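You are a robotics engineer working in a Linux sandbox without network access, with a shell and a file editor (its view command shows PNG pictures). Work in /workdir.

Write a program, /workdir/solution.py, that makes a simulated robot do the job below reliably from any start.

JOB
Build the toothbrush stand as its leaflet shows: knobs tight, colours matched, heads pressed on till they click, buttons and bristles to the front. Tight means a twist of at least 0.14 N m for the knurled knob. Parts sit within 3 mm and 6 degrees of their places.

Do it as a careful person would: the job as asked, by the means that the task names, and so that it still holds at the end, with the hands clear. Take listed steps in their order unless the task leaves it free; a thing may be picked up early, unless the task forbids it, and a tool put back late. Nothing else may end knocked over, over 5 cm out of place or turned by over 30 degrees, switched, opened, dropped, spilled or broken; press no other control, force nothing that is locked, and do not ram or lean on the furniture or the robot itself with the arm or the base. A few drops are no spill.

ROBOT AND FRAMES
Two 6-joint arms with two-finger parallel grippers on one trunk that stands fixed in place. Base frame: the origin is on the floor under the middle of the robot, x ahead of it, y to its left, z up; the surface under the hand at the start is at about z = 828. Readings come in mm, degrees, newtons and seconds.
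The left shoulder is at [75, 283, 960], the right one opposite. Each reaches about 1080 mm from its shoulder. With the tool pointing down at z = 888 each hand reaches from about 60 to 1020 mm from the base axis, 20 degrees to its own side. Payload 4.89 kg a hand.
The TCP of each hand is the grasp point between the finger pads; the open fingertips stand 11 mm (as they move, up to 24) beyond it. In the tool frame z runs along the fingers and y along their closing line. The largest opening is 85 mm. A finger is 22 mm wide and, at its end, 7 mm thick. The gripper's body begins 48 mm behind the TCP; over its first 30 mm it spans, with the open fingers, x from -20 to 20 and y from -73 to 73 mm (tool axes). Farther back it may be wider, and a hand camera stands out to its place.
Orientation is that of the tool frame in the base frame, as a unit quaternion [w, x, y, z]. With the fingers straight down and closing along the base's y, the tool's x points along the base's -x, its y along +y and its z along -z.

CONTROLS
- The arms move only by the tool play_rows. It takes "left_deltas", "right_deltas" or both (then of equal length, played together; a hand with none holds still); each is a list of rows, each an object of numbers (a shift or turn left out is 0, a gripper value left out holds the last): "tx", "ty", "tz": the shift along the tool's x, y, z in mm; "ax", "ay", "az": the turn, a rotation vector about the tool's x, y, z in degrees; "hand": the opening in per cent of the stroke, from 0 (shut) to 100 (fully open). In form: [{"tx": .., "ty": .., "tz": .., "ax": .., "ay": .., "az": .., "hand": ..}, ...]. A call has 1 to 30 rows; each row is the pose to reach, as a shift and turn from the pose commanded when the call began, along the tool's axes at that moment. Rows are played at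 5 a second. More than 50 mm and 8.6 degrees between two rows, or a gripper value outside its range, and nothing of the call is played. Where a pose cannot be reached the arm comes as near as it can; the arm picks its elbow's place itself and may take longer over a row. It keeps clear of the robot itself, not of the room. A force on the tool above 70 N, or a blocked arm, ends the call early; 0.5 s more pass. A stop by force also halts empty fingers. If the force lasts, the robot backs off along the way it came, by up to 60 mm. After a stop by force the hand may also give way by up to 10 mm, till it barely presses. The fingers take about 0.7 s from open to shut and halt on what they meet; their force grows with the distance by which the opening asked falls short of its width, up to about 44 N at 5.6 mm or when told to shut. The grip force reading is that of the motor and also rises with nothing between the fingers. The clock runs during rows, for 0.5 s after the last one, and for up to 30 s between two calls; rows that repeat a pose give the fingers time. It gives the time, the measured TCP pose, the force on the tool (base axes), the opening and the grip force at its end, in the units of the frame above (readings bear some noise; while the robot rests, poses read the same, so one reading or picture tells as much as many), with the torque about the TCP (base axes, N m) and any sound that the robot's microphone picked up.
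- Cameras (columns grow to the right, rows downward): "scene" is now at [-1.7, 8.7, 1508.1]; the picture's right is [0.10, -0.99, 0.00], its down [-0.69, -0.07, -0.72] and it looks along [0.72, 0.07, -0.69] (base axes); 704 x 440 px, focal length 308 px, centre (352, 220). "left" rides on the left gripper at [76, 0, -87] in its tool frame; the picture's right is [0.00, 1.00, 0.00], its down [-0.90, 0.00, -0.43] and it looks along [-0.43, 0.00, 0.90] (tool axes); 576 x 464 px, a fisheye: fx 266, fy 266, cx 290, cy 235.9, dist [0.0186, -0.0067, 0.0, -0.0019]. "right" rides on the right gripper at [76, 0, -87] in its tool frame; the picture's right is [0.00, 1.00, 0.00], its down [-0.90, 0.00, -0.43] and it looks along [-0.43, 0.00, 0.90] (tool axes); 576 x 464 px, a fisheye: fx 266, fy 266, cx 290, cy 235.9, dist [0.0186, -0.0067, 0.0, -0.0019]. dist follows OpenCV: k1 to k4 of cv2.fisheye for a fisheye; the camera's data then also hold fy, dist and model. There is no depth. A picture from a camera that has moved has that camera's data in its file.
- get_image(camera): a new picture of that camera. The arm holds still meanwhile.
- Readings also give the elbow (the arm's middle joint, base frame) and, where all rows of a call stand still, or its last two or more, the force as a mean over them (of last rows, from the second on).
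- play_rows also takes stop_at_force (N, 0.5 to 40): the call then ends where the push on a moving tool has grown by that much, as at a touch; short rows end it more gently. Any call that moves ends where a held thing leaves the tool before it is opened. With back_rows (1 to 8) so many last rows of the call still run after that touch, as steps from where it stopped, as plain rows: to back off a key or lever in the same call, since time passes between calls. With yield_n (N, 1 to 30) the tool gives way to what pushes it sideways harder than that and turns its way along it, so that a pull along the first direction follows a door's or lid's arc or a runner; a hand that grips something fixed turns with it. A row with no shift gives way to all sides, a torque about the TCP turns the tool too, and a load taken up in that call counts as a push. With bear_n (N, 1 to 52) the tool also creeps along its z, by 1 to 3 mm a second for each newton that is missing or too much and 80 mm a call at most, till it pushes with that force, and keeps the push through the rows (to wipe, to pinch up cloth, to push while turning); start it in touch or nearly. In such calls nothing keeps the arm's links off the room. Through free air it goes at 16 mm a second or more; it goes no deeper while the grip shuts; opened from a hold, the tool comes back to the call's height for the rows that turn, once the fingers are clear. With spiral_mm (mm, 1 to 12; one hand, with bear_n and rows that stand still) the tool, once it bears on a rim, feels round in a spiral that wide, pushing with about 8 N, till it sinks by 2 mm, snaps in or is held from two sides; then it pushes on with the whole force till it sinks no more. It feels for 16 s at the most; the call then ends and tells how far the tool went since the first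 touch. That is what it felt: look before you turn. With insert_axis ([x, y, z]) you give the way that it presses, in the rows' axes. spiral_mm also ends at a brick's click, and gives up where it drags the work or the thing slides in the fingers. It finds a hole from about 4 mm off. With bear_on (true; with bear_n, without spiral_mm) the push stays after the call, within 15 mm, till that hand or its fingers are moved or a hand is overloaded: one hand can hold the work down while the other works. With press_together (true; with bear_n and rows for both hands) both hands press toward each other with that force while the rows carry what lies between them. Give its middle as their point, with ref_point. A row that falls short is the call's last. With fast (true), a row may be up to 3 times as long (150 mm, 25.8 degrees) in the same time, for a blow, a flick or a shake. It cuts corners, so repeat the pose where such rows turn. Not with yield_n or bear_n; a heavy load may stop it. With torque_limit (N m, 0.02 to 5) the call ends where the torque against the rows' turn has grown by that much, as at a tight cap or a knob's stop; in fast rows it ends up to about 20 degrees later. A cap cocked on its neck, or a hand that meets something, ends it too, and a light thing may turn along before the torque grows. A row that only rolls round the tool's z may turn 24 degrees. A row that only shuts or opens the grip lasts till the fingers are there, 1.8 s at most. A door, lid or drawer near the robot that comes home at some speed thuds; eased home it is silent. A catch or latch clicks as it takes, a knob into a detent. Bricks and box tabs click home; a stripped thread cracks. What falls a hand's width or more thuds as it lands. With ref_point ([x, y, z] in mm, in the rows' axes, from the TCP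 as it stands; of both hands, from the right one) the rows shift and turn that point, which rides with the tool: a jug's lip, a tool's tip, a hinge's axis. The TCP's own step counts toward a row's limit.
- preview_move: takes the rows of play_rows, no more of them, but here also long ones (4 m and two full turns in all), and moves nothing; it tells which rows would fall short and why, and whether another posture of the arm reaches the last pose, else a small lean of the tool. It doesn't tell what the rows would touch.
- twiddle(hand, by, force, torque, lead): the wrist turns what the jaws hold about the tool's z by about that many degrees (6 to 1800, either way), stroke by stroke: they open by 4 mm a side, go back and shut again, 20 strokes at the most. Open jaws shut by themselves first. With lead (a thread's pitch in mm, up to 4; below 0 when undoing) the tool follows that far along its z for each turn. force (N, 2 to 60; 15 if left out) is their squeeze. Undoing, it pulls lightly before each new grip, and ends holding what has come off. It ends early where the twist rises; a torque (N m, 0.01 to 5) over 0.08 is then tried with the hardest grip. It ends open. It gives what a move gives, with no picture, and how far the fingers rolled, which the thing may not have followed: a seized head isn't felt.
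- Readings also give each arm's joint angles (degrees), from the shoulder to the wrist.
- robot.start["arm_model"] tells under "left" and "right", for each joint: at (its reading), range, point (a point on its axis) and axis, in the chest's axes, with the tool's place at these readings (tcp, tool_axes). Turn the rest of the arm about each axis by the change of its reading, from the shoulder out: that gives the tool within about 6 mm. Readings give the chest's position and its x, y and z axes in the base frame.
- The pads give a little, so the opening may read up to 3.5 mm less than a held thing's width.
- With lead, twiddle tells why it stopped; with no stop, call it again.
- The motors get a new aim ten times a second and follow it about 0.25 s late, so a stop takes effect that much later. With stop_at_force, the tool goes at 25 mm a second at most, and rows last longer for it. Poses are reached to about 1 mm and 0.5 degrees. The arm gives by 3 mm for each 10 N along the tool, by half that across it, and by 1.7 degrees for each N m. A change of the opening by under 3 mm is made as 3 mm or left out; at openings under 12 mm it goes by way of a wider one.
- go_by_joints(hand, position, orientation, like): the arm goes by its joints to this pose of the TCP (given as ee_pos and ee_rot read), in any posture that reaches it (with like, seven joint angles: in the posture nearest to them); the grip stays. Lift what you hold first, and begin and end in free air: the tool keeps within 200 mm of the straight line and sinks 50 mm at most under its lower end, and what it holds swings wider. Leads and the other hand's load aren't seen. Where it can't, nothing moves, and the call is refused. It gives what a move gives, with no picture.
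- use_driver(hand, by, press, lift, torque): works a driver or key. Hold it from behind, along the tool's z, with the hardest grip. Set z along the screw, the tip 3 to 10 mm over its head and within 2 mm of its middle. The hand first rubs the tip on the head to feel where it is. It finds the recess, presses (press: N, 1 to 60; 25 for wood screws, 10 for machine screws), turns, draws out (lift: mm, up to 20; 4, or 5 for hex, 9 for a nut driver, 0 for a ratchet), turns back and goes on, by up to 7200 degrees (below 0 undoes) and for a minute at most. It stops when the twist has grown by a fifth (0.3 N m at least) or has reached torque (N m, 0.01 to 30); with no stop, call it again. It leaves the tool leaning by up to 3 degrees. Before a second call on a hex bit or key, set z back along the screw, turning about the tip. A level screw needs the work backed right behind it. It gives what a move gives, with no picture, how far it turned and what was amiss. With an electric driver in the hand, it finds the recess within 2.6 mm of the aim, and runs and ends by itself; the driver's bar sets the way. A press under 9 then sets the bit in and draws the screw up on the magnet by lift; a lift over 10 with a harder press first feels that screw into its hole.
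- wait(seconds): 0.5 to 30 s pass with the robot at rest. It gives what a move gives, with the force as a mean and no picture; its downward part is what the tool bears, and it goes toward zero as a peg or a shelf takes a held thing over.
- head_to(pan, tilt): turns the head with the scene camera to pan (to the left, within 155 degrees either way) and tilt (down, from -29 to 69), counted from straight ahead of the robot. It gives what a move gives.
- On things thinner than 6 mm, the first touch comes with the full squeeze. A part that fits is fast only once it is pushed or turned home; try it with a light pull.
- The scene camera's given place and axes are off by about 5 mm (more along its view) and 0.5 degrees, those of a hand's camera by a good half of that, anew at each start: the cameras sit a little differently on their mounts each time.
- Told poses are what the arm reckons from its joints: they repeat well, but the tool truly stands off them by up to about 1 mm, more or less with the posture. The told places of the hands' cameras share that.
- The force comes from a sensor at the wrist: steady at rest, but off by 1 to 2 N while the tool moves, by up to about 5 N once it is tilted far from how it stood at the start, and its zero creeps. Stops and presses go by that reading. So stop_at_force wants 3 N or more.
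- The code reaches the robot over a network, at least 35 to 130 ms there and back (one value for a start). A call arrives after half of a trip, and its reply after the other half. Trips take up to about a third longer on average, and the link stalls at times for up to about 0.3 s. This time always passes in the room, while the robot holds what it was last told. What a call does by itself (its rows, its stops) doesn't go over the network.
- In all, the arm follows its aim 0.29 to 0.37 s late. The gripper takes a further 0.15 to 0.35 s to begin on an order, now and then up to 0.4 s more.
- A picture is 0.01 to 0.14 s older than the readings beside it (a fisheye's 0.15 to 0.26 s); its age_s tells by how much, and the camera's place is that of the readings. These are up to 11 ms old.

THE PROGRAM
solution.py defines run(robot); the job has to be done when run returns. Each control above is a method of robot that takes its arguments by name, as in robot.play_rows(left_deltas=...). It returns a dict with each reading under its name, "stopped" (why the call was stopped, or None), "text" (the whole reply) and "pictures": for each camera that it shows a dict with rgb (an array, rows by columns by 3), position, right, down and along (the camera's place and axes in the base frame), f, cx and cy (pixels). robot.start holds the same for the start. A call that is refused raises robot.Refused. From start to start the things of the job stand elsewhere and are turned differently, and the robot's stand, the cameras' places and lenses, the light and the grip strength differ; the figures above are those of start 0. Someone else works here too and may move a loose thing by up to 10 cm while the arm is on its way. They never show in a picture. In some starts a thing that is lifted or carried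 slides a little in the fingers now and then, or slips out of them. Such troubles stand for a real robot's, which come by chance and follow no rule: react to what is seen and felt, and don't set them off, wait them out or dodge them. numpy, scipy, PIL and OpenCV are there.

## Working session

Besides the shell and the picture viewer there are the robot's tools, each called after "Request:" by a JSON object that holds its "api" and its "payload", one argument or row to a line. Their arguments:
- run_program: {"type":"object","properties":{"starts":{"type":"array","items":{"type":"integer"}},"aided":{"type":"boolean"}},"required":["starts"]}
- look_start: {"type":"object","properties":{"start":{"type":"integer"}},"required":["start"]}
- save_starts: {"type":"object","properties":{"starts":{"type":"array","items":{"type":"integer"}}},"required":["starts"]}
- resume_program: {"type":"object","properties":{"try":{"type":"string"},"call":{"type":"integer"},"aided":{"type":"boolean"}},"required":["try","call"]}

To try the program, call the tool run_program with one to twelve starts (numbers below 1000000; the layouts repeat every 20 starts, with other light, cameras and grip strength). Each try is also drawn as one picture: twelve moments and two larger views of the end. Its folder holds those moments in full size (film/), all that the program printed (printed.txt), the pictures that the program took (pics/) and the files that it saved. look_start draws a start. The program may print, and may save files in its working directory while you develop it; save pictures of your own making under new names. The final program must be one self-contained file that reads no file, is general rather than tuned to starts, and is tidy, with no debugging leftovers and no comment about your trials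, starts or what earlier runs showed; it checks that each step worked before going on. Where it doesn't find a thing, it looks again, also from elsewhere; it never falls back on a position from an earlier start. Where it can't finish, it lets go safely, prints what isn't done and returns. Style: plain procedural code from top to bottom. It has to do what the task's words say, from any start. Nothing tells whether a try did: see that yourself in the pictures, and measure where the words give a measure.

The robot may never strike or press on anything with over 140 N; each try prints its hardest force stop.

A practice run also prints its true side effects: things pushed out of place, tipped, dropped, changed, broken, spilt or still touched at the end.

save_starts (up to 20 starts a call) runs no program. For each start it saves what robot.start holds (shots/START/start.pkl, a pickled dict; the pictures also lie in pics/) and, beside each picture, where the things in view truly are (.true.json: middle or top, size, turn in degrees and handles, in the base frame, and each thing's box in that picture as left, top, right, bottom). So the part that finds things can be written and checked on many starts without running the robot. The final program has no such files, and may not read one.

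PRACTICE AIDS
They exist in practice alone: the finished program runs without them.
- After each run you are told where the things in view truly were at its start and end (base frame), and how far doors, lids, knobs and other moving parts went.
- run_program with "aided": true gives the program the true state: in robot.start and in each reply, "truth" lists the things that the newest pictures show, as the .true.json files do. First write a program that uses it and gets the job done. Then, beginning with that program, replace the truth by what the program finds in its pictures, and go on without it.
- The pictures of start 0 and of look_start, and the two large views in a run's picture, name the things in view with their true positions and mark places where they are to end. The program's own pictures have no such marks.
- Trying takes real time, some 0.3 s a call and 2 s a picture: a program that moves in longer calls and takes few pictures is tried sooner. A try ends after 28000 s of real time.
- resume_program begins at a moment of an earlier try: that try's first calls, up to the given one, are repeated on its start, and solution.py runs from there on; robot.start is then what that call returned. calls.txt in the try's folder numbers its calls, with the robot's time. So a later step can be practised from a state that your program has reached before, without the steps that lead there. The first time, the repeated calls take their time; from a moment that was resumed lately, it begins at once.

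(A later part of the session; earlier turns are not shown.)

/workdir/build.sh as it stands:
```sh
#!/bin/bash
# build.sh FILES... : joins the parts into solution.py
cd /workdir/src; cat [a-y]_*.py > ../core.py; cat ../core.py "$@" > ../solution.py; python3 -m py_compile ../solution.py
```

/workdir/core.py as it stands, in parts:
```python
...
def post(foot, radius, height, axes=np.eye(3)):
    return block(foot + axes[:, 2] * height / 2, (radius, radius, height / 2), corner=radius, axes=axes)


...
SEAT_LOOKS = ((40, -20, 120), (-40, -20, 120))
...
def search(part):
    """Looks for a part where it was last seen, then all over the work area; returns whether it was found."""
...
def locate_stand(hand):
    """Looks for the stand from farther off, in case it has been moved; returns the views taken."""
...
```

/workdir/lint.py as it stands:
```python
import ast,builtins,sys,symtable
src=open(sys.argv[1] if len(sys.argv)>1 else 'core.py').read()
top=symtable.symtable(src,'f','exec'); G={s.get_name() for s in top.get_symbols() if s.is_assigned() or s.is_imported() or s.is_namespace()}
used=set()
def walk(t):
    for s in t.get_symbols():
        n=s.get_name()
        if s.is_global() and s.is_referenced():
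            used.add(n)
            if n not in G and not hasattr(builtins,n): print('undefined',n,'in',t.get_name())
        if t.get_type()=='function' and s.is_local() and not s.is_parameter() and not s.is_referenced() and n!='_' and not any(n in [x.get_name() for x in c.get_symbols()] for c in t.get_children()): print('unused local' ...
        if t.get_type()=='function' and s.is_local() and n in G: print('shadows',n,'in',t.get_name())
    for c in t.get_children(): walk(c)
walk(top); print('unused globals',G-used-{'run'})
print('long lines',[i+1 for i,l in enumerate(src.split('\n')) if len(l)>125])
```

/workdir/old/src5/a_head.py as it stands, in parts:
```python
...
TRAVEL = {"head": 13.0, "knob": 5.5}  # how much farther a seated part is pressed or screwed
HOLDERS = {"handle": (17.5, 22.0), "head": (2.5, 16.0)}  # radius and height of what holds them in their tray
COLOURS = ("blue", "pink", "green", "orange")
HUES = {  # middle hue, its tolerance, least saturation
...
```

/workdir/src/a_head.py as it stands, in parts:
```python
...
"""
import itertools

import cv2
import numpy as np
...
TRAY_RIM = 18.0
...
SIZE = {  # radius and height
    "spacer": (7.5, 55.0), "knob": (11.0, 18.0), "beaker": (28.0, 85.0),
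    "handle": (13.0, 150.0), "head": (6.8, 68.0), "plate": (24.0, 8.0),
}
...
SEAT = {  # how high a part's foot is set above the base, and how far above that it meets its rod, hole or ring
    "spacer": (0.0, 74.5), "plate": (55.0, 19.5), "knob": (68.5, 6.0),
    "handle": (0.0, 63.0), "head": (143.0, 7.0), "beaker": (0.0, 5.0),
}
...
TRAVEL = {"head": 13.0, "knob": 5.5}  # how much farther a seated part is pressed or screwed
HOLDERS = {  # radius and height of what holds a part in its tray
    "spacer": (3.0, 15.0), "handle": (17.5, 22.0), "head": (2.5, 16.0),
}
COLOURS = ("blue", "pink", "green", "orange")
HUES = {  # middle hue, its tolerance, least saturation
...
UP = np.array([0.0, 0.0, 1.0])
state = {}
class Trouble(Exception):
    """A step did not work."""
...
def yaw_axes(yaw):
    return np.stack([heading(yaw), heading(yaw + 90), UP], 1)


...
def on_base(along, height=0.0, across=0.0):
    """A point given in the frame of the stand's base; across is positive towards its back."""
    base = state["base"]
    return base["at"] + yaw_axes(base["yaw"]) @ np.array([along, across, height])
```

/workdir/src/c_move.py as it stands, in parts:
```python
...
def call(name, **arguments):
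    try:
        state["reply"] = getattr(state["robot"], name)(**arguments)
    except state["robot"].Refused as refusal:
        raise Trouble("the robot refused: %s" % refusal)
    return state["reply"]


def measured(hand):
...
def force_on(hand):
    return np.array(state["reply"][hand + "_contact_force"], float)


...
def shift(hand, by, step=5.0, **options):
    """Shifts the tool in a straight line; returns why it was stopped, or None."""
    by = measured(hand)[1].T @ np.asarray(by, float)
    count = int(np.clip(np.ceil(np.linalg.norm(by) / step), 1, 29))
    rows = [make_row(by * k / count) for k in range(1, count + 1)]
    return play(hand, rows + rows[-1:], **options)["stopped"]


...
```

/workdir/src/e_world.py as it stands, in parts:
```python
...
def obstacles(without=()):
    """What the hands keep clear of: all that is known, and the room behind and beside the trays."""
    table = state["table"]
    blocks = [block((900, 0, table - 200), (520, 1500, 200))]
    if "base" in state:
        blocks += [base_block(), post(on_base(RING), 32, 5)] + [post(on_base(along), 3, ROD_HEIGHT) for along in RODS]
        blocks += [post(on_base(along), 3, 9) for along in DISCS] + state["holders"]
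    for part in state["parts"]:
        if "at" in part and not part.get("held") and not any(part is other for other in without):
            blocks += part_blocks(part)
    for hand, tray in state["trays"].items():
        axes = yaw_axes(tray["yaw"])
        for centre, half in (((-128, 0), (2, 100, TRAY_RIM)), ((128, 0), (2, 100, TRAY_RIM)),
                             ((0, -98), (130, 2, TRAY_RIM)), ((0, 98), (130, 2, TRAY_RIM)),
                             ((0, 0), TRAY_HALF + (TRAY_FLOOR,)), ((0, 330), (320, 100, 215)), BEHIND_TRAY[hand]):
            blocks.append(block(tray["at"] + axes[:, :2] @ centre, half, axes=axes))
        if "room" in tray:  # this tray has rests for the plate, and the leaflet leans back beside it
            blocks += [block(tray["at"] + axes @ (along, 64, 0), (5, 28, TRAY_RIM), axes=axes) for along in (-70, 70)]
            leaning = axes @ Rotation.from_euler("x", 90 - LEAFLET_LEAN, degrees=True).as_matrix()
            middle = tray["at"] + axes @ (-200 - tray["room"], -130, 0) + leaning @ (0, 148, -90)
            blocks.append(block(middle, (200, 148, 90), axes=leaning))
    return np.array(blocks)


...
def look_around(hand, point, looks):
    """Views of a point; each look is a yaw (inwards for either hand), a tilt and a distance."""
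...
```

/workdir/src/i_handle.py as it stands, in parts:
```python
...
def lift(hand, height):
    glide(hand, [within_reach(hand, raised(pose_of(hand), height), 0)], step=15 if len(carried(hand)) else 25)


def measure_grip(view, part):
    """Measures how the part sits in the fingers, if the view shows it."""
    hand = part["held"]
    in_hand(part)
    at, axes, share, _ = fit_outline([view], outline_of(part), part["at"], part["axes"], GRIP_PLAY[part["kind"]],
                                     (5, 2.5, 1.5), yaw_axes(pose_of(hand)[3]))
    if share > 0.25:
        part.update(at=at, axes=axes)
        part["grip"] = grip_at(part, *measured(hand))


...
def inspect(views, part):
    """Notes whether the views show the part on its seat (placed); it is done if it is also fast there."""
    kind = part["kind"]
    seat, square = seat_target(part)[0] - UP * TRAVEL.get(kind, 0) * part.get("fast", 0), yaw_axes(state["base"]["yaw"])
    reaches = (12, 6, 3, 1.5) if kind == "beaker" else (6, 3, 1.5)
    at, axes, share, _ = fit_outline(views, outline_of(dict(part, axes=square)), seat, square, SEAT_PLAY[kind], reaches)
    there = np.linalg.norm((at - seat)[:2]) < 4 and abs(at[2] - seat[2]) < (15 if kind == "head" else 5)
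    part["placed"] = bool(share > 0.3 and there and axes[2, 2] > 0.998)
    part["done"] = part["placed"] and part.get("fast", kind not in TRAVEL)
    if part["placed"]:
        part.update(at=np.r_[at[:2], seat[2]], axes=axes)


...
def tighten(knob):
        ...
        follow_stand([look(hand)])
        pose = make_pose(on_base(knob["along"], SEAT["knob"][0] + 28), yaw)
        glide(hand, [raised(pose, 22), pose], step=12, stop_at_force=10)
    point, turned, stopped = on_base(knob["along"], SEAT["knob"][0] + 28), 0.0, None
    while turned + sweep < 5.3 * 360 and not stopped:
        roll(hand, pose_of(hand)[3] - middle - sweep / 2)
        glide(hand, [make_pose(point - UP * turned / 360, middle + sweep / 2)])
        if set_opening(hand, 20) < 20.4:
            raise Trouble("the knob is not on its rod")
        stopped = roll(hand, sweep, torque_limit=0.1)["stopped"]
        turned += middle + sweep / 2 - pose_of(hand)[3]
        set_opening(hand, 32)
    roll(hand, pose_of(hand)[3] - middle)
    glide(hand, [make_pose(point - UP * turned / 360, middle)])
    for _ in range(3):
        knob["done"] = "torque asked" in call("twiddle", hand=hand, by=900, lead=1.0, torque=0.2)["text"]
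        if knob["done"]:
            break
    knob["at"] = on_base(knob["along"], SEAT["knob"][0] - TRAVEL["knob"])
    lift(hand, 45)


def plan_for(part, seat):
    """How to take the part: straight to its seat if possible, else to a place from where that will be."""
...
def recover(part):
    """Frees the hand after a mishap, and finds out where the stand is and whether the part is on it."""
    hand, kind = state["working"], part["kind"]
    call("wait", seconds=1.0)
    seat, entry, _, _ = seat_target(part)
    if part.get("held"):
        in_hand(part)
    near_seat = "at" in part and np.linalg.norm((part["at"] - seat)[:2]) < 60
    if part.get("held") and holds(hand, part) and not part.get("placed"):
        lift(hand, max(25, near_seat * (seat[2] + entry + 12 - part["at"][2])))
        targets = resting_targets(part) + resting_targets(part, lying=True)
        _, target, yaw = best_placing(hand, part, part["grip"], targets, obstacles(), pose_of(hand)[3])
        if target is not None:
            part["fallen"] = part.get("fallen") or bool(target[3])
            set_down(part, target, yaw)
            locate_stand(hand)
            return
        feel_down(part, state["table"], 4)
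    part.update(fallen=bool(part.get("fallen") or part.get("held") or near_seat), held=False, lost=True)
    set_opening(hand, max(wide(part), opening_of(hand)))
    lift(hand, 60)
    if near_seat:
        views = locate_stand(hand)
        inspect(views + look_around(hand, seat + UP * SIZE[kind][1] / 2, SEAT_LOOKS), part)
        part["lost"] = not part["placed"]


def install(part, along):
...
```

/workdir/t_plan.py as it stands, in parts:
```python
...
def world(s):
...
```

```bash
cd /workdir && python3 - <<'E'
def sub(f,a,b,n=1):
    s=open(f).read(); assert s.count(a)==n,(f,a,s.count(a)); open(f,'w').write(s.replace(a,b))
sub('src/i_handle.py','''abs(at[2] - seat[2]) < (15 if kind == "head" else 5)''','''abs(at[2] - seat[2]) < 5 + TRAVEL.get(kind, 0)''')
sub('src/i_handle.py','''    hand = part["held"]
    for push in (TRAVEL["head"] + 8, 7, 6, 5, 5, 4, 4):
        shift(hand, -UP * push, step=6)
        part["fast"] = "snap" in state["reply"]["text"] or "click" in state["reply"]["text"]
        if part["fast"] or force_on(hand)[2] > 50:
            break
    shift(hand, UP * 0.5 * max(force_on(hand)[2], 0), step=8)
''','''    hand, state["clicked"] = part["held"], False
    for push in (TRAVEL["head"] + 8, 7, 6, 5, 5, 4, 4):
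        shift(hand, -UP * push, step=6)
        if state["clicked"] or force_on(hand)[2] > 50:
            break
    shift(hand, UP * 0.5 * max(force_on(hand)[2], 0), step=8)
    part["fast"] = state["clicked"]
''')
sub('src/c_move.py','''        raise Trouble("the robot refused: %s" % refusal)
''','''        raise Trouble("the robot refused: %s" % refusal)
    if re.search("heard:.*(snap|click)", state["reply"]["text"]):
        state["clicked"] = True
''')
sub('src/a_head.py','import itertools\n','import itertools\nimport re\n')
sub('src/i_handle.py','''            raise Trouble("the knob is not on its rod")
''','''            knob["placed"] = False
            raise Trouble("the knob is not on its rod")
''')
sub('src/i_handle.py','''    knob["at"] = on_base(knob["along"], SEAT["knob"][0] - TRAVEL["knob"])
    lift(hand, 45)
''','''    knob["at"] = on_base(knob["along"], SEAT["knob"][0] - TRAVEL["knob"])
    lift(hand, 45)
    if not knob["done"]:
        raise Trouble("the knob does not get tight")
''')
sub('src/i_handle.py','''    if near_seat:
        views = locate_stand(hand)
        inspect(views + look_around(hand, seat + UP * SIZE[kind][1] / 2, SEAT_LOOKS), part)
        part["lost"] = not part["placed"]
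''','''    if near_seat:
        views = locate_stand(hand)
        if not (kind == "knob" and part.get("placed")):  # the fingers tell better whether a knob is still on
            inspect(views + look_around(hand, seat + UP * SIZE[kind][1] / 2, SEAT_LOOKS), part)
        part["lost"] = not part["placed"]
''')
E
cat > t_x.py <<'E'
import json,glob,numpy as np,core as C
from devlib import *
import t_plan
for s in range(20):
    t_plan.world(s); T=C.state['trays']['left']; A=C.yaw_axes(T['yaw'])
    print(s,np.round(T['at'][:2]),T['yaw'],'base',round(C.state['base']['yaw']),' '.join(f"{p['kind'][:2]}{np.round((p['at']-T['at'])@A)[:2].astype(int).tolist()}" for p in C.state['parts'] if p['kind'] in('spacer','knob','beaker','plate')))
E
./build.sh dev.txt && python3 t_x.py && python3 lint.py; for s in 1 3; do python3 t_mock.py $s 0.1 2>&1 | tail -2; done; rm -f out.txt
```

```text
0 [678. 395.] -94.0 base -86 pl[0, 65] kn[-30, -55] kn[-30, 0] be[91, -40] sp[2, -51] sp[-111, -36]
1 [724. 353.] -87.0 base -98 pl[0, 65] kn[-44, -48] kn[-29, -1] be[85, -45] sp[15, -26] sp[-64, -9]
2 [770. 356.] -88.0 base -88 pl[0, 65] kn[-29, -55] kn[-29, 0] be[41, -58] sp[-103, -70] sp[-107, 11]
3 [617. 406.] -86.0 base -100 pl[0, 65] kn[-29, -55] kn[-30, 0] be[70, -12] sp[-70, -86] sp[-103, -29]
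4 [808. 254.] -92.0 base -97 pl[0, 65] kn[-10, -48] kn[-16, -3] be[98, -24] sp[-116, -89] sp[-100, -28]
5 [748. 405.] -87.0 base 80 pl[0, 65] kn[-29, -55] kn[-25, -8] be[40, -56] sp[-89, -54] sp[-65, 13]
6 [714. 350.] -90.0 base 61 pl[0, 65] kn[-30, -55] kn[-30, 0] be[78, -68] sp[-65, -88] sp[17, -70]
7 [663. 350.] -93.0 base -95 pl[0, 65] kn[-38, -46] kn[-49, 3] be[97, -58] sp[-106, -57] sp[37, -6]
8 [665. 314.] -85.0 base -87 pl[0, 65] kn[-31, -55] kn[-31, 0] be[78, -39] sp[9, -80] sp[-120, -62]
9 [714. 350.] -90.0 base -91 pl[0, 65] kn[-30, -55] kn[-30, 0] be[36, -48] sp[-72, -88] sp[-69, -40]
10 [710. 403.] -90.0 base -90 pl[0, 65] kn[-29, -55] kn[-30, 0] be[91, -31] sp[-62, -86] sp[-117, 6]
11 [761. 294.] -94.0 base -92 pl[0, 65] kn[-31, -54] kn[-31, 1] be[64, -31] sp[-96, -88] sp[-110, -39]
12 [620. 348.] -94.0 base -84 pl[0, 65] kn[-31, -54] kn[-31, 1] be[91, -59] sp[25, -19] sp[62, 9]
13 [730. 460.] -90.0 base -86 pl[0, 65] kn[-30, -55] kn[-30, 0] be[95, -40] sp[-86, -98] sp[21, -83]
14 [678. 358.] -92.0 base -101 pl[0, 65] kn[-29, -73] kn[-30, 0] be[65, -30] sp[83, -87] sp[-79, -60]
15 [652. 349.] -94.0 base -87 pl[0, 65] kn[-31, -55] kn[-31, 0] be[72, -1] sp[9, -83] sp[-106, -74]
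16 [679. 354.] -92.0 base -87 pl[0, 65] kn[-30, -55] kn[-30, 0] be[64, -30] sp[-109, -25] sp[6, 12]
17 [667. 356.] -99.0 base 128 pl[0, 65] kn[-45, -75] kn[-48, 0] be[56, -65] sp[-90, -56] sp[5, 2]
18 [665. 302.] -95.0 base 100 pl[0, 65] kn[-30, -55] kn[-30, 0] be[61, -43] sp[-100, -35] sp[-65, 10]
19 [719. 410.] -86.0 base -89 pl[0, 65] kn[-29, -55] kn[-30, 0] be[34, -8] sp[5, -74] sp[119, -75]
shadows angle in heading
shadows angle in wrap
shadows radius in arm_shape
shadows roll in arm_shape
unused local elbow in arm_shape
shadows radius in gripper_shape
unused local y in gripper_shape
unused local z in gripper_shape
shadows radius in post
shadows shift in make_row
shadows first in play_poses
unused local place in play_poses
unused local axes in play_poses
unused local start in spaced
unused local leg in spaced
unused local height in travel
shadows radius in project
shadows angle in project
shadows radius in cover
shadows radius in circle
shadows play in fit_outline
shadows radius in arc
shadows radius in outline_of
unused local coloured in spot_base
shadows radius in part_blocks
shadows radius in load_shape
unused local outside in spot_tray
unused local other in spot_plate
shadows block in ruled_out
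shadows play in find_upright
shadows radius in spot_lying
unused local ways in spot_lying
unused local outward in end_darkness
unused local points in end_darkness
unused local around in end_darkness
shadows angle in facing
shadows first in face_by_row
unused local ends in locate_stand
unused local height in grasps
shadows radius in grasps
unused local length in grasps
shadows radius in clear_height
unused local left in resting_targets
unused local right in resting_targets
unused local blocks in room_to_turn
unused local point in room_to_turn
unused local balls in room_to_turn
unused globals set()
long lines [957, 1015]
Mishap: the beaker is not seen to be home
The stand is built.
Mishap: the left hand was stopped: held thing left
The stand is built.
```

```bash
cd /workdir && python3 - <<'E'
def sub(f,a,b,n=1):
    s=open(f).read(); assert s.count(a)==n,(f,a,s.count(a)); open(f,'w').write(s.replace(a,b))
sub('src/a_head.py','''HOLDERS = {  # radius and height of what holds a part in its tray
    "spacer": (3.0, 15.0), "handle": (17.5, 22.0), "head": (2.5, 16.0),
}
''','''HOLDERS = {"handle": (17.5, 22.0), "head": (2.5, 16.0)}  # radius and height of what holds them in their tray
''')
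sub('src/e_world.py','''        if "room" in tray:  # this tray has rests for the plate, and the leaflet leans back beside it
''','''        if "room" in tray:  # this tray has two pegs and two rests for the plate; the leaflet leans back beside it
            blocks += [post(tray["at"] + axes @ (-90, across, 0), 3.5, TRAY_RIM) for across in (-55, 0)]
''')
E
./build.sh dev.txt && python3 t_plan.py 2>&1 | tail -25
```

```text
0 sp:l-70>-30/10 sp:l-33>-30 pl:l86>94 kn:l-4>0 kn:l-4>0 ha:r-28>-26 ha:r-58>-56 ha:r-58>-56 ha:r-58>-56 he:r2>4/-10 he:r2>4 he:r2>4 he:r2>4 be:l28>75 
1 sp:l4>0 sp:l54>30 pl:l93>82 kn:l3>0 kn:l7>0 ha:r44>37/-10 ha:r59>52 ha:r59>52 ha:r59>52 he:r-1>-8/-10 he:r-1>-8 he:r-1>-8 he:r-1>-8 be:l25>60 
2 sp:l46>30/-20 sp:l28>15/-10 pl:l-88>-88 kn:l2>0 kn:l62>30 ha:r43>47/-10 ha:r58>62/-10 ha:r73>77/-10 ha:r-62>-58 he:r-2>2/-20 he:r-2>2/-20 he:r-2>2/-10 he:r-2>2/-10 be:l-32>-60/-10 
3 sp:l-50>-30/10 sp:l-3>0 pl:l94>80 kn:l19>15 kn:l4>0 ha:r41>35/-10 ha:r56>50 ha:r56>50 ha:r56>50 he:l-4>-10 he:r-4>-10/-10 he:r-4>-10 he:r-4>-10 be:l32>60 
4 sp:l28>15/-10 sp:l33>-30/-20 pl:l88>83/10 kn:l5>0 kn:l-27>-30/-20 ha:r62>53/-20 ha:r77>68/-20 ha:r77>68/-10 ha:r62>53 he:r2>-7/-30 he:r2>-7/-20 he:r2>-7/-10 he:r2>-7/-10 be:r22>60/-20 
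5 sp:l33>30 sp:l0>0 pl:l93>80 kn:l15>15 kn:l63>30 ha:r-120>50/-10 ha:r-90>80/-10 ha:r-90>80 ha:r-90>80 he:r0>170/20 he:r0>170/10 he:r0>170 he:r0>170 be:l-32>-75 
6 sp:l6>0 sp:l-77>-30 pl:l90>61 kn:l0>0 kn:l0>0 ha:r-77>76 ha:r-77>76 ha:r-77>76 ha:r-77>76 he:r-2>151/10 he:r-2>151 he:r-2>151 he:r-2>151 be:l21>30 
7 sp:l-76>-30 sp:l13>15 pl:l87>85 kn:l50>30 kn:l1>0 ha:r31>25 ha:r61>55 ha:r61>55 ha:r61>55 he:r1>-5 he:r1>-5 he:r1>-5 he:r1>-5 be:r23>60 
8 sp:l-77>-30 sp:l-13>-15 pl:l-85>-87 kn:l5>0 kn:l5>0 ha:r24>33 ha:r54>63 ha:r54>63 ha:r54>63 he:r-6>3 he:r-6>3 he:r-6>3 he:r-6>3 be:r31>75 
9 sp:l7>0 sp:l1>0 pl:l90>89 kn:l15>15 kn:l-60>-30 ha:r-29>-31 ha:r61>59 ha:r61>59 ha:r-59>-61 he:r1>-1/-10 he:r1>-1 he:r1>-1 he:r1>-1 be:l21>60 
10 sp:l56>30/-20 sp:l0>0 pl:l90>90 kn:l0>0 kn:l0>0 ha:r40>45/-10 ha:r70>75/-10 ha:r55>60 ha:r55>60 he:l-5>0/-10 he:r-5>0/-10 he:r-5>0 he:r-5>0 be:l25>60 
11 sp:l-62>-30/10 sp:l4>0/-10 pl:l86>88 kn:l11>15 kn:l-4>0/-10 ha:r45>43/-10 ha:r60>58 ha:r60>58 ha:r60>58 he:r0>-2/-10 he:r0>-2/-10 he:r0>-2 he:r0>-2 be:r26>60/-20 
12 sp:l84>30 sp:l3>0 pl:l-94>-84 kn:l-4>0 kn:l-4>0 ha:r30>36 ha:r-60>-54 ha:r-60>-54 ha:r-60>-54 he:r0>6 he:r0>6 he:r0>6 he:r0>6 be:r31>75 
13 sp:l7>0 sp:l-20>-15 pl:l-90>-86 kn:l0>0 kn:l0>0 ha:r56>64/-20 ha:r71>79/-20 ha:r56>64/-10 ha:r71>79/-10 he:l-4>4 he:l-4>4/-20 he:l-4>4 he:l-4>4/-10 be:l18>75 
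14 sp:l3>0 sp:l8>0 pl:l88>79 kn:l13>15 kn:l-6>0 ha:r30>19 ha:r60>49 ha:r60>49 ha:r60>49 he:r0>-11/-10 he:r0>-11 he:r0>-11 he:r0>-11 be:l28>60 
15 sp:l-74>-30 sp:l5>0 pl:l86>93 kn:l-4>0 kn:l-4>0 ha:r-30>-27 ha:r-60>-57 ha:r-60>-57 ha:r-60>-57 he:r0>3 he:r0>3 he:r0>3 he:r0>3 be:l26>75 
16 sp:l44>30/-20 sp:l30>30 pl:l-92>-87 kn:l13>15 kn:l-17>-15 ha:r45>48/-10 ha:r-60>-57 ha:r-60>-57 ha:r-60>-57 he:r0>3/-10 he:r0>3/-10 he:r0>3 he:r0>3 be:l28>75 
17 sp:l21>15 sp:l-4>0 pl:l-99>-52 kn:l35>30 kn:l-7>0 ha:r81>-67 ha:r81>-67 ha:r81>-67 ha:r81>-67 he:r-174>38 he:r6>-142 he:r6>-142 he:r6>-142 be:l-27>-30 
18 sp:l31>30/-10 sp:l-17>-30/-10 pl:l-95>-80 kn:l-5>0 kn:l-20>-30/-10 ha:r87>-80 ha:r87>-80 ha:r87>-80 ha:r87>-80 he:r-3>190 he:l-3>-170 he:r-183>10 he:r-3>0*,r180>10 be:r-20>-60 
19 sp:l0>0 sp:l4>0 pl:l-86>-89 kn:l64>30/10 kn:l-11>-15 ha:r57>61/-20 ha:r72>76/-20 ha:r72>76/-10 ha:r57>61 he:l-3>1/-10 he:r-3>1/-20 he:l-3>1 he:r-3>1/-10 be:l31>60 
```

Request:
{"api": "run_program", "payload": {
  "starts": [26,29,31,34],
  "aided": true
}}

```text
start 26: the program ran to its end; ended at 733 s after 353 calls; force stops 0; side effects: none; picture: runs/016_start26/film.png
truly, at the start (base frame, mm): toothbrush stand base middle [717.0, 39.0, 876.0], turned 61.0 degrees; spacer tube middle [644.0, 333.0, 859.0], turned 118.0 degrees; spacer tube middle [626.0, 415.0, 859.0], turned -129.0 degrees; bamboo rack plate middle [779.0, 350.0, 850.0], turned -90.0 degrees; rinsing beaker middle [646.0, 272.0, 874.0], turned -174.0 degrees; blue brush handle middle [774.0, -343.0, 907.0], turned -92.0 degrees; pink brush handle middle [778.0, -219.0, 907.0], turned -92.0 degrees; green brush handle middle [772.0, -405.0, 907.0], turned -92.0 degrees; orange brush handle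 middle [776.0, -281.0, 907.0], turned -92.0 degrees; knurled knob middle [659.0, 380.0, 841.0], turned -90.0 degrees; knurled knob middle [714.0, 380.0, 841.0], turned -90.0 degrees; blue brush head middle [679.0, -278.0, 866.0], turned -92.0 degrees; pink brush head middle [675.0, -402.0, 866.0], turned -92.0 degrees; green brush head middle [681.0, -216.0, 866.0], turned -92.0 degrees; orange brush head middle [677.0, -340.0, 866.0], turned -92.0 degrees; toothbrush tray middle [725.0, -310.0, 841.0], turned -92.0 degrees
truly, at the end (base frame, mm): toothbrush stand base middle [717.0, 39.0, 876.0], turned 62.0 degrees; spacer tube middle [649.0, -86.0, 877.0], turned 163.0 degrees; spacer tube middle [750.0, 100.0, 877.0], turned -132.0 degrees; bamboo rack plate middle [700.0, 7.0, 909.0], turned -118.0 degrees; rinsing beaker middle [775.0, 147.0, 892.0], turned -175.0 degrees; blue brush handle middle [667.0, -53.0, 925.0], turned 62.0 degrees; pink brush handle middle [689.0, -13.0, 925.0], turned 62.0 degrees; green brush handle middle [710.0, 26.0, 925.0], turned 62.0 degrees; orange brush handle middle [732.0, 66.0, 925.0], turned 62.0 degrees; knurled knob middle [649.0, -86.0, 922.0], turned -107.0 degrees; knurled knob middle [750.0, 100.0, 922.0], turned -88.0 degrees; blue brush head middle [669.0, -53.0, 1014.0], turned 61.0 degrees; pink brush head middle [691.0, -14.0, 1014.0], turned 62.0 degrees; green brush head middle [712.0, 25.0, 1014.0], turned 62.0 degrees; orange brush head middle [733.0, 65.0, 1014.0], turned 62.0 degrees
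The stand is built.

start 29: the program ran to its end; ended at 667 s after 317 calls; force stops 0; side effects: none; picture: runs/016_start29/film.png
truly, at the start (base frame, mm): toothbrush stand base middle [678.0, 32.0, 876.0], turned -91.0 degrees; spacer tube middle [674.0, 419.0, 859.0], turned 31.0 degrees; spacer tube middle [626.0, 422.0, 859.0], turned -143.0 degrees; bamboo rack plate middle [779.0, 350.0, 850.0], turned -90.0 degrees; rinsing beaker middle [666.0, 314.0, 874.0], turned -9.0 degrees; blue brush handle middle [743.0, -330.0, 907.0], turned -89.0 degrees; pink brush handle middle [740.0, -206.0, 907.0], turned -89.0 degrees; green brush handle middle [744.0, -392.0, 907.0], turned -89.0 degrees; orange brush handle middle [741.0, -268.0, 907.0], turned -89.0 degrees; knurled knob middle [659.0, 380.0, 841.0], turned -90.0 degrees; knurled knob middle [714.0, 380.0, 841.0], turned -90.0 degrees; blue brush head middle [644.0, -270.0, 866.0], turned -89.0 degrees; pink brush head middle [648.0, -394.0, 866.0], turned -89.0 degrees; green brush head middle [643.0, -208.0, 866.0], turned -89.0 degrees; orange brush head middle [646.0, -332.0, 866.0], turned -89.0 degrees; toothbrush tray middle [692.0, -300.0, 841.0], turned -89.0 degrees
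truly, at the end (base frame, mm): toothbrush stand base middle [678.0, 32.0, 876.0], turned -91.0 degrees; spacer tube middle [677.0, -37.0, 877.0], turned 32.0 degrees; spacer tube middle [681.0, 175.0, 877.0], turned -134.0 degrees; bamboo rack plate middle [679.0, 68.0, 909.0], turned -91.0 degrees; rinsing beaker middle [676.0, -91.0, 892.0], turned 22.0 degrees; blue brush handle middle [680.0, 136.0, 925.0], turned -91.0 degrees; pink brush handle middle [679.0, 91.0, 925.0], turned -91.0 degrees; green brush handle middle [679.0, 46.0, 925.0], turned -91.0 degrees; orange brush handle middle [678.0, 0.0, 925.0], turned -91.0 degrees; knurled knob middle [677.0, -38.0, 922.0], turned -60.0 degrees; knurled knob middle [680.0, 174.0, 922.0], turned -90.0 degrees; blue brush head middle [678.0, 136.0, 1014.0], turned -91.0 degrees; pink brush head middle [677.0, 91.0, 1014.0], turned -91.0 degrees; green brush head middle [677.0, 46.0, 1014.0], turned -91.0 degrees; orange brush head middle [676.0, 0.0, 1014.0], turned -91.0 degrees
The stand is built.

start 31: the program ran to its end; ended at 711 s after 339 calls; force stops 0; side effects: none; picture: runs/016_start31/film.png
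truly, at the start (base frame, mm): toothbrush stand base middle [775.0, -31.0, 876.0], turned -92.0 degrees; spacer tube middle [680.0, 395.0, 859.0], turned -86.0 degrees; spacer tube middle [730.0, 406.0, 859.0], turned 13.0 degrees; bamboo rack plate middle [826.0, 289.0, 850.0], turned -94.0 degrees; rinsing beaker middle [726.0, 232.0, 874.0], turned -94.0 degrees; blue brush handle middle [811.0, -399.0, 907.0], turned -90.0 degrees; pink brush handle middle [812.0, -275.0, 907.0], turned -90.0 degrees; green brush handle middle [811.0, -461.0, 907.0], turned -90.0 degrees; orange brush handle middle [811.0, -337.0, 907.0], turned -90.0 degrees; knurled knob middle [709.0, 328.0, 841.0], turned -94.0 degrees; knurled knob middle [764.0, 324.0, 841.0], turned -94.0 degrees; blue brush head middle [714.0, -336.0, 866.0], turned -90.0 degrees; pink brush head middle [714.0, -460.0, 866.0], turned -90.0 degrees; green brush head middle [715.0, -274.0, 866.0], turned -90.0 degrees; orange brush head middle [714.0, -398.0, 866.0], turned -90.0 degrees; stand parts tray middle [761.0, 294.0, 837.0], turned -94.0 degrees
truly, at the end (base frame, mm): toothbrush stand base middle [775.0, -31.0, 876.0], turned -91.0 degrees; spacer tube middle [773.0, -100.0, 877.0], turned -88.0 degrees; spacer tube middle [779.0, 111.0, 877.0], turned -3.0 degrees; bamboo rack plate middle [776.0, 5.0, 909.0], turned -91.0 degrees; rinsing beaker middle [773.0, -153.0, 892.0], turned -64.0 degrees; blue brush handle middle [778.0, 73.0, 925.0], turned -91.0 degrees; pink brush handle middle [777.0, 28.0, 925.0], turned -92.0 degrees; green brush handle middle [776.0, -16.0, 925.0], turned -91.0 degrees; orange brush handle middle [775.0, -63.0, 925.0], turned -91.0 degrees; knurled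 knob middle [774.0, -101.0, 922.0], turned -98.0 degrees; knurled knob middle [779.0, 111.0, 922.0], turned -91.0 degrees; blue brush head middle [776.0, 73.0, 1014.0], turned -91.0 degrees; pink brush head middle [775.0, 29.0, 1014.0], turned -91.0 degrees; green brush head middle [774.0, -16.0, 1014.0], turned -91.0 degrees; orange brush head middle [773.0, -63.0, 1014.0], turned -91.0 degrees
The stand is built.

start 34: the program ran to its end; ended at 623 s after 307 calls; force stops 0; side effects: none; picture: runs/016_start34/film.png
truly, at the start (base frame, mm): toothbrush stand base middle [667.0, 31.0, 876.0], turned -101.0 degrees; spacer tube middle [588.0, 278.0, 859.0], turned -157.0 degrees; spacer tube middle [621.0, 439.0, 859.0], turned -12.0 degrees; bamboo rack plate middle [743.0, 356.0, 850.0], turned -92.0 degrees; rinsing beaker middle [646.0, 294.0, 874.0], turned -92.0 degrees; blue brush handle middle [714.0, -321.0, 907.0], turned -90.0 degrees; pink brush handle middle [714.0, -197.0, 907.0], turned -90.0 degrees; green brush handle middle [714.0, -383.0, 907.0], turned -90.0 degrees; orange brush handle middle [714.0, -259.0, 907.0], turned -90.0 degrees; knurled knob middle [606.0, 390.0, 841.0], turned -96.0 degrees; knurled knob middle [679.0, 388.0, 841.0], turned -92.0 degrees; blue brush head middle [617.0, -259.0, 866.0], turned -90.0 degrees; pink brush head middle [617.0, -383.0, 866.0], turned -90.0 degrees; green brush head middle [617.0, -197.0, 866.0], turned -90.0 degrees; orange brush head middle [617.0, -321.0, 866.0], turned -90.0 degrees; toothbrush tray middle [664.0, -290.0, 841.0], turned -90.0 degrees
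truly, at the end (base frame, mm): toothbrush stand base middle [666.0, 31.0, 876.0], turned -101.0 degrees; spacer tube middle [654.0, -38.0, 877.0], turned -160.0 degrees; spacer tube middle [692.0, 170.0, 877.0], turned -9.0 degrees; bamboo rack plate middle [673.0, 67.0, 909.0], turned -100.0 degrees; rinsing beaker middle [644.0, -89.0, 892.0], turned -61.0 degrees; blue brush handle middle [686.0, 133.0, 925.0], turned -101.0 degrees; pink brush handle middle [678.0, 88.0, 925.0], turned -100.0 degrees; green brush handle middle [669.0, 44.0, 925.0], turned -101.0 degrees; orange brush handle middle [661.0, 0.0, 925.0], turned -100.0 degrees; knurled knob middle [653.0, -38.0, 922.0], turned -96.0 degrees; knurled knob middle [692.0, 171.0, 922.0], turned -91.0 degrees; blue brush head middle [684.0, 133.0, 1014.0], turned -100.0 degrees; pink brush head middle [676.0, 89.0, 1014.0], turned -100.0 degrees; green brush head middle [668.0, 44.0, 1014.0], turned -101.0 degrees; orange brush head middle [659.0, 1.0, 1014.0], turned -100.0 degrees; stand parts tray middle [678.0, 358.0, 837.0], turned -92.0 degrees
The stand is built.
```

```bash
cd /workdir; for s in 26 29 31 34; do echo == $s; grep -c . runs/016_start$s/out.txt; grep "PRINT\|False\|RECOVER" runs/016_start$s/out.txt | cut -c1-170; echo downs $(grep -c " down " runs/016_start$s/out.txt); sed -n '/INSTALL beaker/,$p' runs/016_start$s/out.txt | cut -c1-170; done
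```

```text
== 26
211
 732.9 PRINT The stand is built.
downs 25
 700.0 INSTALL beaker 159.0 cpu 19
 700.0  plan ('left', [646.0, 270.0, 905.0, 30.0, 0.0], 30, [776.0, 147.0, 851.0], 0)
 709.1  find beaker True [645.7, 271.5, 832.0] err [-0.3, -0.5, 0.5] yaw 84.0 lean 0.0/0 0.88(79) v66
 714.8  took True [645.9, 272.2, 905.2, 30.3, -0.1] F=[0.3, 1.1, 0.0] op=54.7
 719.6  stand True [699.6, 7.3, 850.5] 61.51 0.54(50)
 719.6  grip [-0.3, 0.5, 72.7] err [-0.6, -0.2, 0.8] yaw 84.6 lean 0.7/1 0.97(38) v67
 720.9  poise miss [-0.5, -0.1, 0.5] [776.3, 146.8, 930.8, 29.9, 0.4] F=[0.3, 1.0, -0.8] op=54.7
 722.5  down 4 N left 3.2 [775.8, 146.8, 923.5, 29.9, 0.4] F=[0.2, 0.7, 0.6] op=54.7
 729.0  stand True [699.5, 6.6, 850.5] 61.6 0.49(93) 0.50(94)
 729.0  inspect beaker True True [0.2, 0.2, 0.0] err [0.1, -0.4, 1.0] yaw -123.4 lean 0.3/0 z -0.2 0.66(121) v69
 732.9 PRINT The stand is built.
 732.9 END
== 29
186
 282.6  find beaker False [666.7, 313.2, 832.1] err [0.7, -0.8, 0.6] yaw -81.0 lean 0.0/0  v36
 651.7  stand False [678.8, 68.0, 850.6] -91.11 0.25(21)
 666.7 PRINT The stand is built.
downs 17
 629.2 INSTALL beaker 159.0 cpu 16
 629.2  plan ('left', [667.0, 313.0, 905.0, 30.0, 0.0], 60, [676.0, -91.0, 851.0], 0)
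 636.8  find beaker True [666.4, 313.8, 832.1] err [0.4, -0.2, 0.6] yaw -81.0 lean 0.0/0 0.91(83) v63
 642.5  took True [666.7, 313.8, 905.3, 29.9, -0.3] F=[1.1, 0.4, -0.4] op=56.0
 651.7  stand False [678.8, 68.0, 850.6] -91.11 0.25(21)
 651.7  grip [0.2, -0.4, 72.8] err [0.5, -0.1, 0.8] yaw -80.8 lean 0.8/0 1.00(39) v64
 654.1  poise miss [0.2, 0.3, -0.4] [675.7, -89.8, 931.8, 60.0, 0.9] F=[1.0, 0.3, -0.8] op=56.0
 655.5  down 4 N left 3.2 [676.2, -89.4, 923.6, 60.0, 0.8] F=[1.1, 1.0, 0.1] op=56.0
 662.7  stand True [678.9, 67.9, 850.6] -91.08 0.44(83) 0.44(82)
 662.7  inspect beaker True True [1.5, 1.2, 0.0] err [0.6, 0.3, 1.1] yaw -113.1 lean 1.5/0 z -1.0 0.64(116) v66
 666.7 PRINT The stand is built.
 666.7 END
== 31
190
  83.3  find spacer False 0.0  0.22(31) 0.27(39) 0.27(39) v23
 121.5  find beaker False [725.4, 232.0, 831.2] err [-0.6, -0.0, -0.3] yaw 4.0 lean 0.0/0  v32
 687.5  stand False [776.2, 4.8, 849.7] -91.05 0.00(0)
 691.1  stand False [776.2, 4.8, 849.7] -91.05 0.08(4)
 710.8 PRINT The stand is built.
downs 17
 668.2 INSTALL beaker 159.0 cpu 18
 668.2  plan ('right', [726.0, 229.0, 904.0, 30.0, -20.0], 60, [773.0, -154.0, 850.0], 0)
 673.0  find beaker True [726.7, 232.2, 831.2] err [0.7, 0.2, -0.3] yaw 4.0 lean 0.0/0 0.91(83) v71
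 678.8  took True [725.2, 231.2, 904.0, 29.9, -20.1] F=[-0.8, -0.6, 0.8] op=55.4
 687.5  stand False [776.2, 4.8, 849.7] -91.05 0.00(0)
 687.5  grip [22.6, 0.6, 67.6] err [-0.3, 0.5, 1.0] yaw 4.2 lean 0.3/1 0.93(42) v72
 688.7  poise miss [0.3, 0.1, 0.2] [772.6, -156.3, 928.7, 60.1, -20.0] F=[-0.4, 0.2, 0.4] op=55.4
 690.0  down 4 N left 6.0 [772.5, -155.4, 923.9, 60.2, -20.2] F=[-0.4, 0.0, 0.3] op=55.4
 691.1  stand False [776.2, 4.8, 849.7] -91.05 0.08(4)
 691.1  grip [22.5, 0.4, 67.4] err [-0.1, 0.8, 1.4] yaw 4.2 lean 0.5/0 0.89(40) v73
 692.4  poise miss [-0.2, 0.4, 0.2] [773.1, -156.2, 928.6, 60.2, -19.7] F=[-0.9, 0.2, 0.5] op=55.4
 693.7  down 4 N left 5.9 [772.8, -155.0, 923.7, 60.3, -19.9] F=[-1.1, 0.5, -0.4] op=55.4
 698.1  poise miss [0.1, 0.2, 0.4] [773.0, -154.2, 928.4, 60.2, -19.7] F=[-0.2, 0.1, 0.3] op=55.4
 699.6  down 4 N left 4.5 [772.5, -153.8, 922.3, 60.3, -19.8] F=[-0.6, 0.3, 0.9] op=55.4
 706.8  stand True [776.4, 5.2, 849.7] -91.17 0.51(96) 0.50(94)
 706.8  inspect beaker True True [-0.8, 0.8, 0.0] err [-0.7, -0.2, 0.2] yaw -27.2 lean 0.2/0 z 1.5 0.63(116) v75
 710.8 PRINT The stand is built.
 710.8 END
== 34
180
 609.7  stand False [672.5, 67.0, 849.9] -100.3 0.12(7)
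 623.0 PRINT The stand is built.
downs 15
 588.4 INSTALL beaker 159.0 cpu 16
 588.4  plan ('left', [648.0, 292.0, 904.0, 30.0, 0.0], 60, [644.0, -89.0, 850.0], 0)
 595.6  find beaker True [645.8, 293.7, 831.4] err [-0.2, -0.3, -0.1] yaw 2.0 lean 0.0/0 0.94(85) v62
 601.0  took True [646.0, 294.3, 905.1, 30.1, -0.3] F=[-0.4, -0.4, -0.2] op=55.5
 609.7  stand False [672.5, 67.0, 849.9] -100.3 0.12(7)
 609.7  grip [0.2, 0.5, 73.1] err [-0.6, 0.3, 0.3] yaw 1.4 lean 0.9/0 0.95(38) v63
 610.9  poise miss [0.3, -0.3, -0.3] [644.2, -89.0, 931.2, 60.3, 0.1] F=[-0.7, -0.2, -0.9] op=55.5
 612.3  down 4 N left 3.3 [643.9, -88.9, 923.2, 60.3, 0.1] F=[-0.4, -0.1, 0.1] op=55.5
 619.2  stand True [673.1, 66.5, 849.9] -100.27 0.49(93) 0.50(94)
 619.2  inspect beaker True True [-0.4, -0.0, 0.0] err [-0.1, -1.1, 0.4] yaw -39.3 lean 0.6/0 z 0.0 0.69(127) v65
 623.0 PRINT The stand is built.
 623.0 END
```

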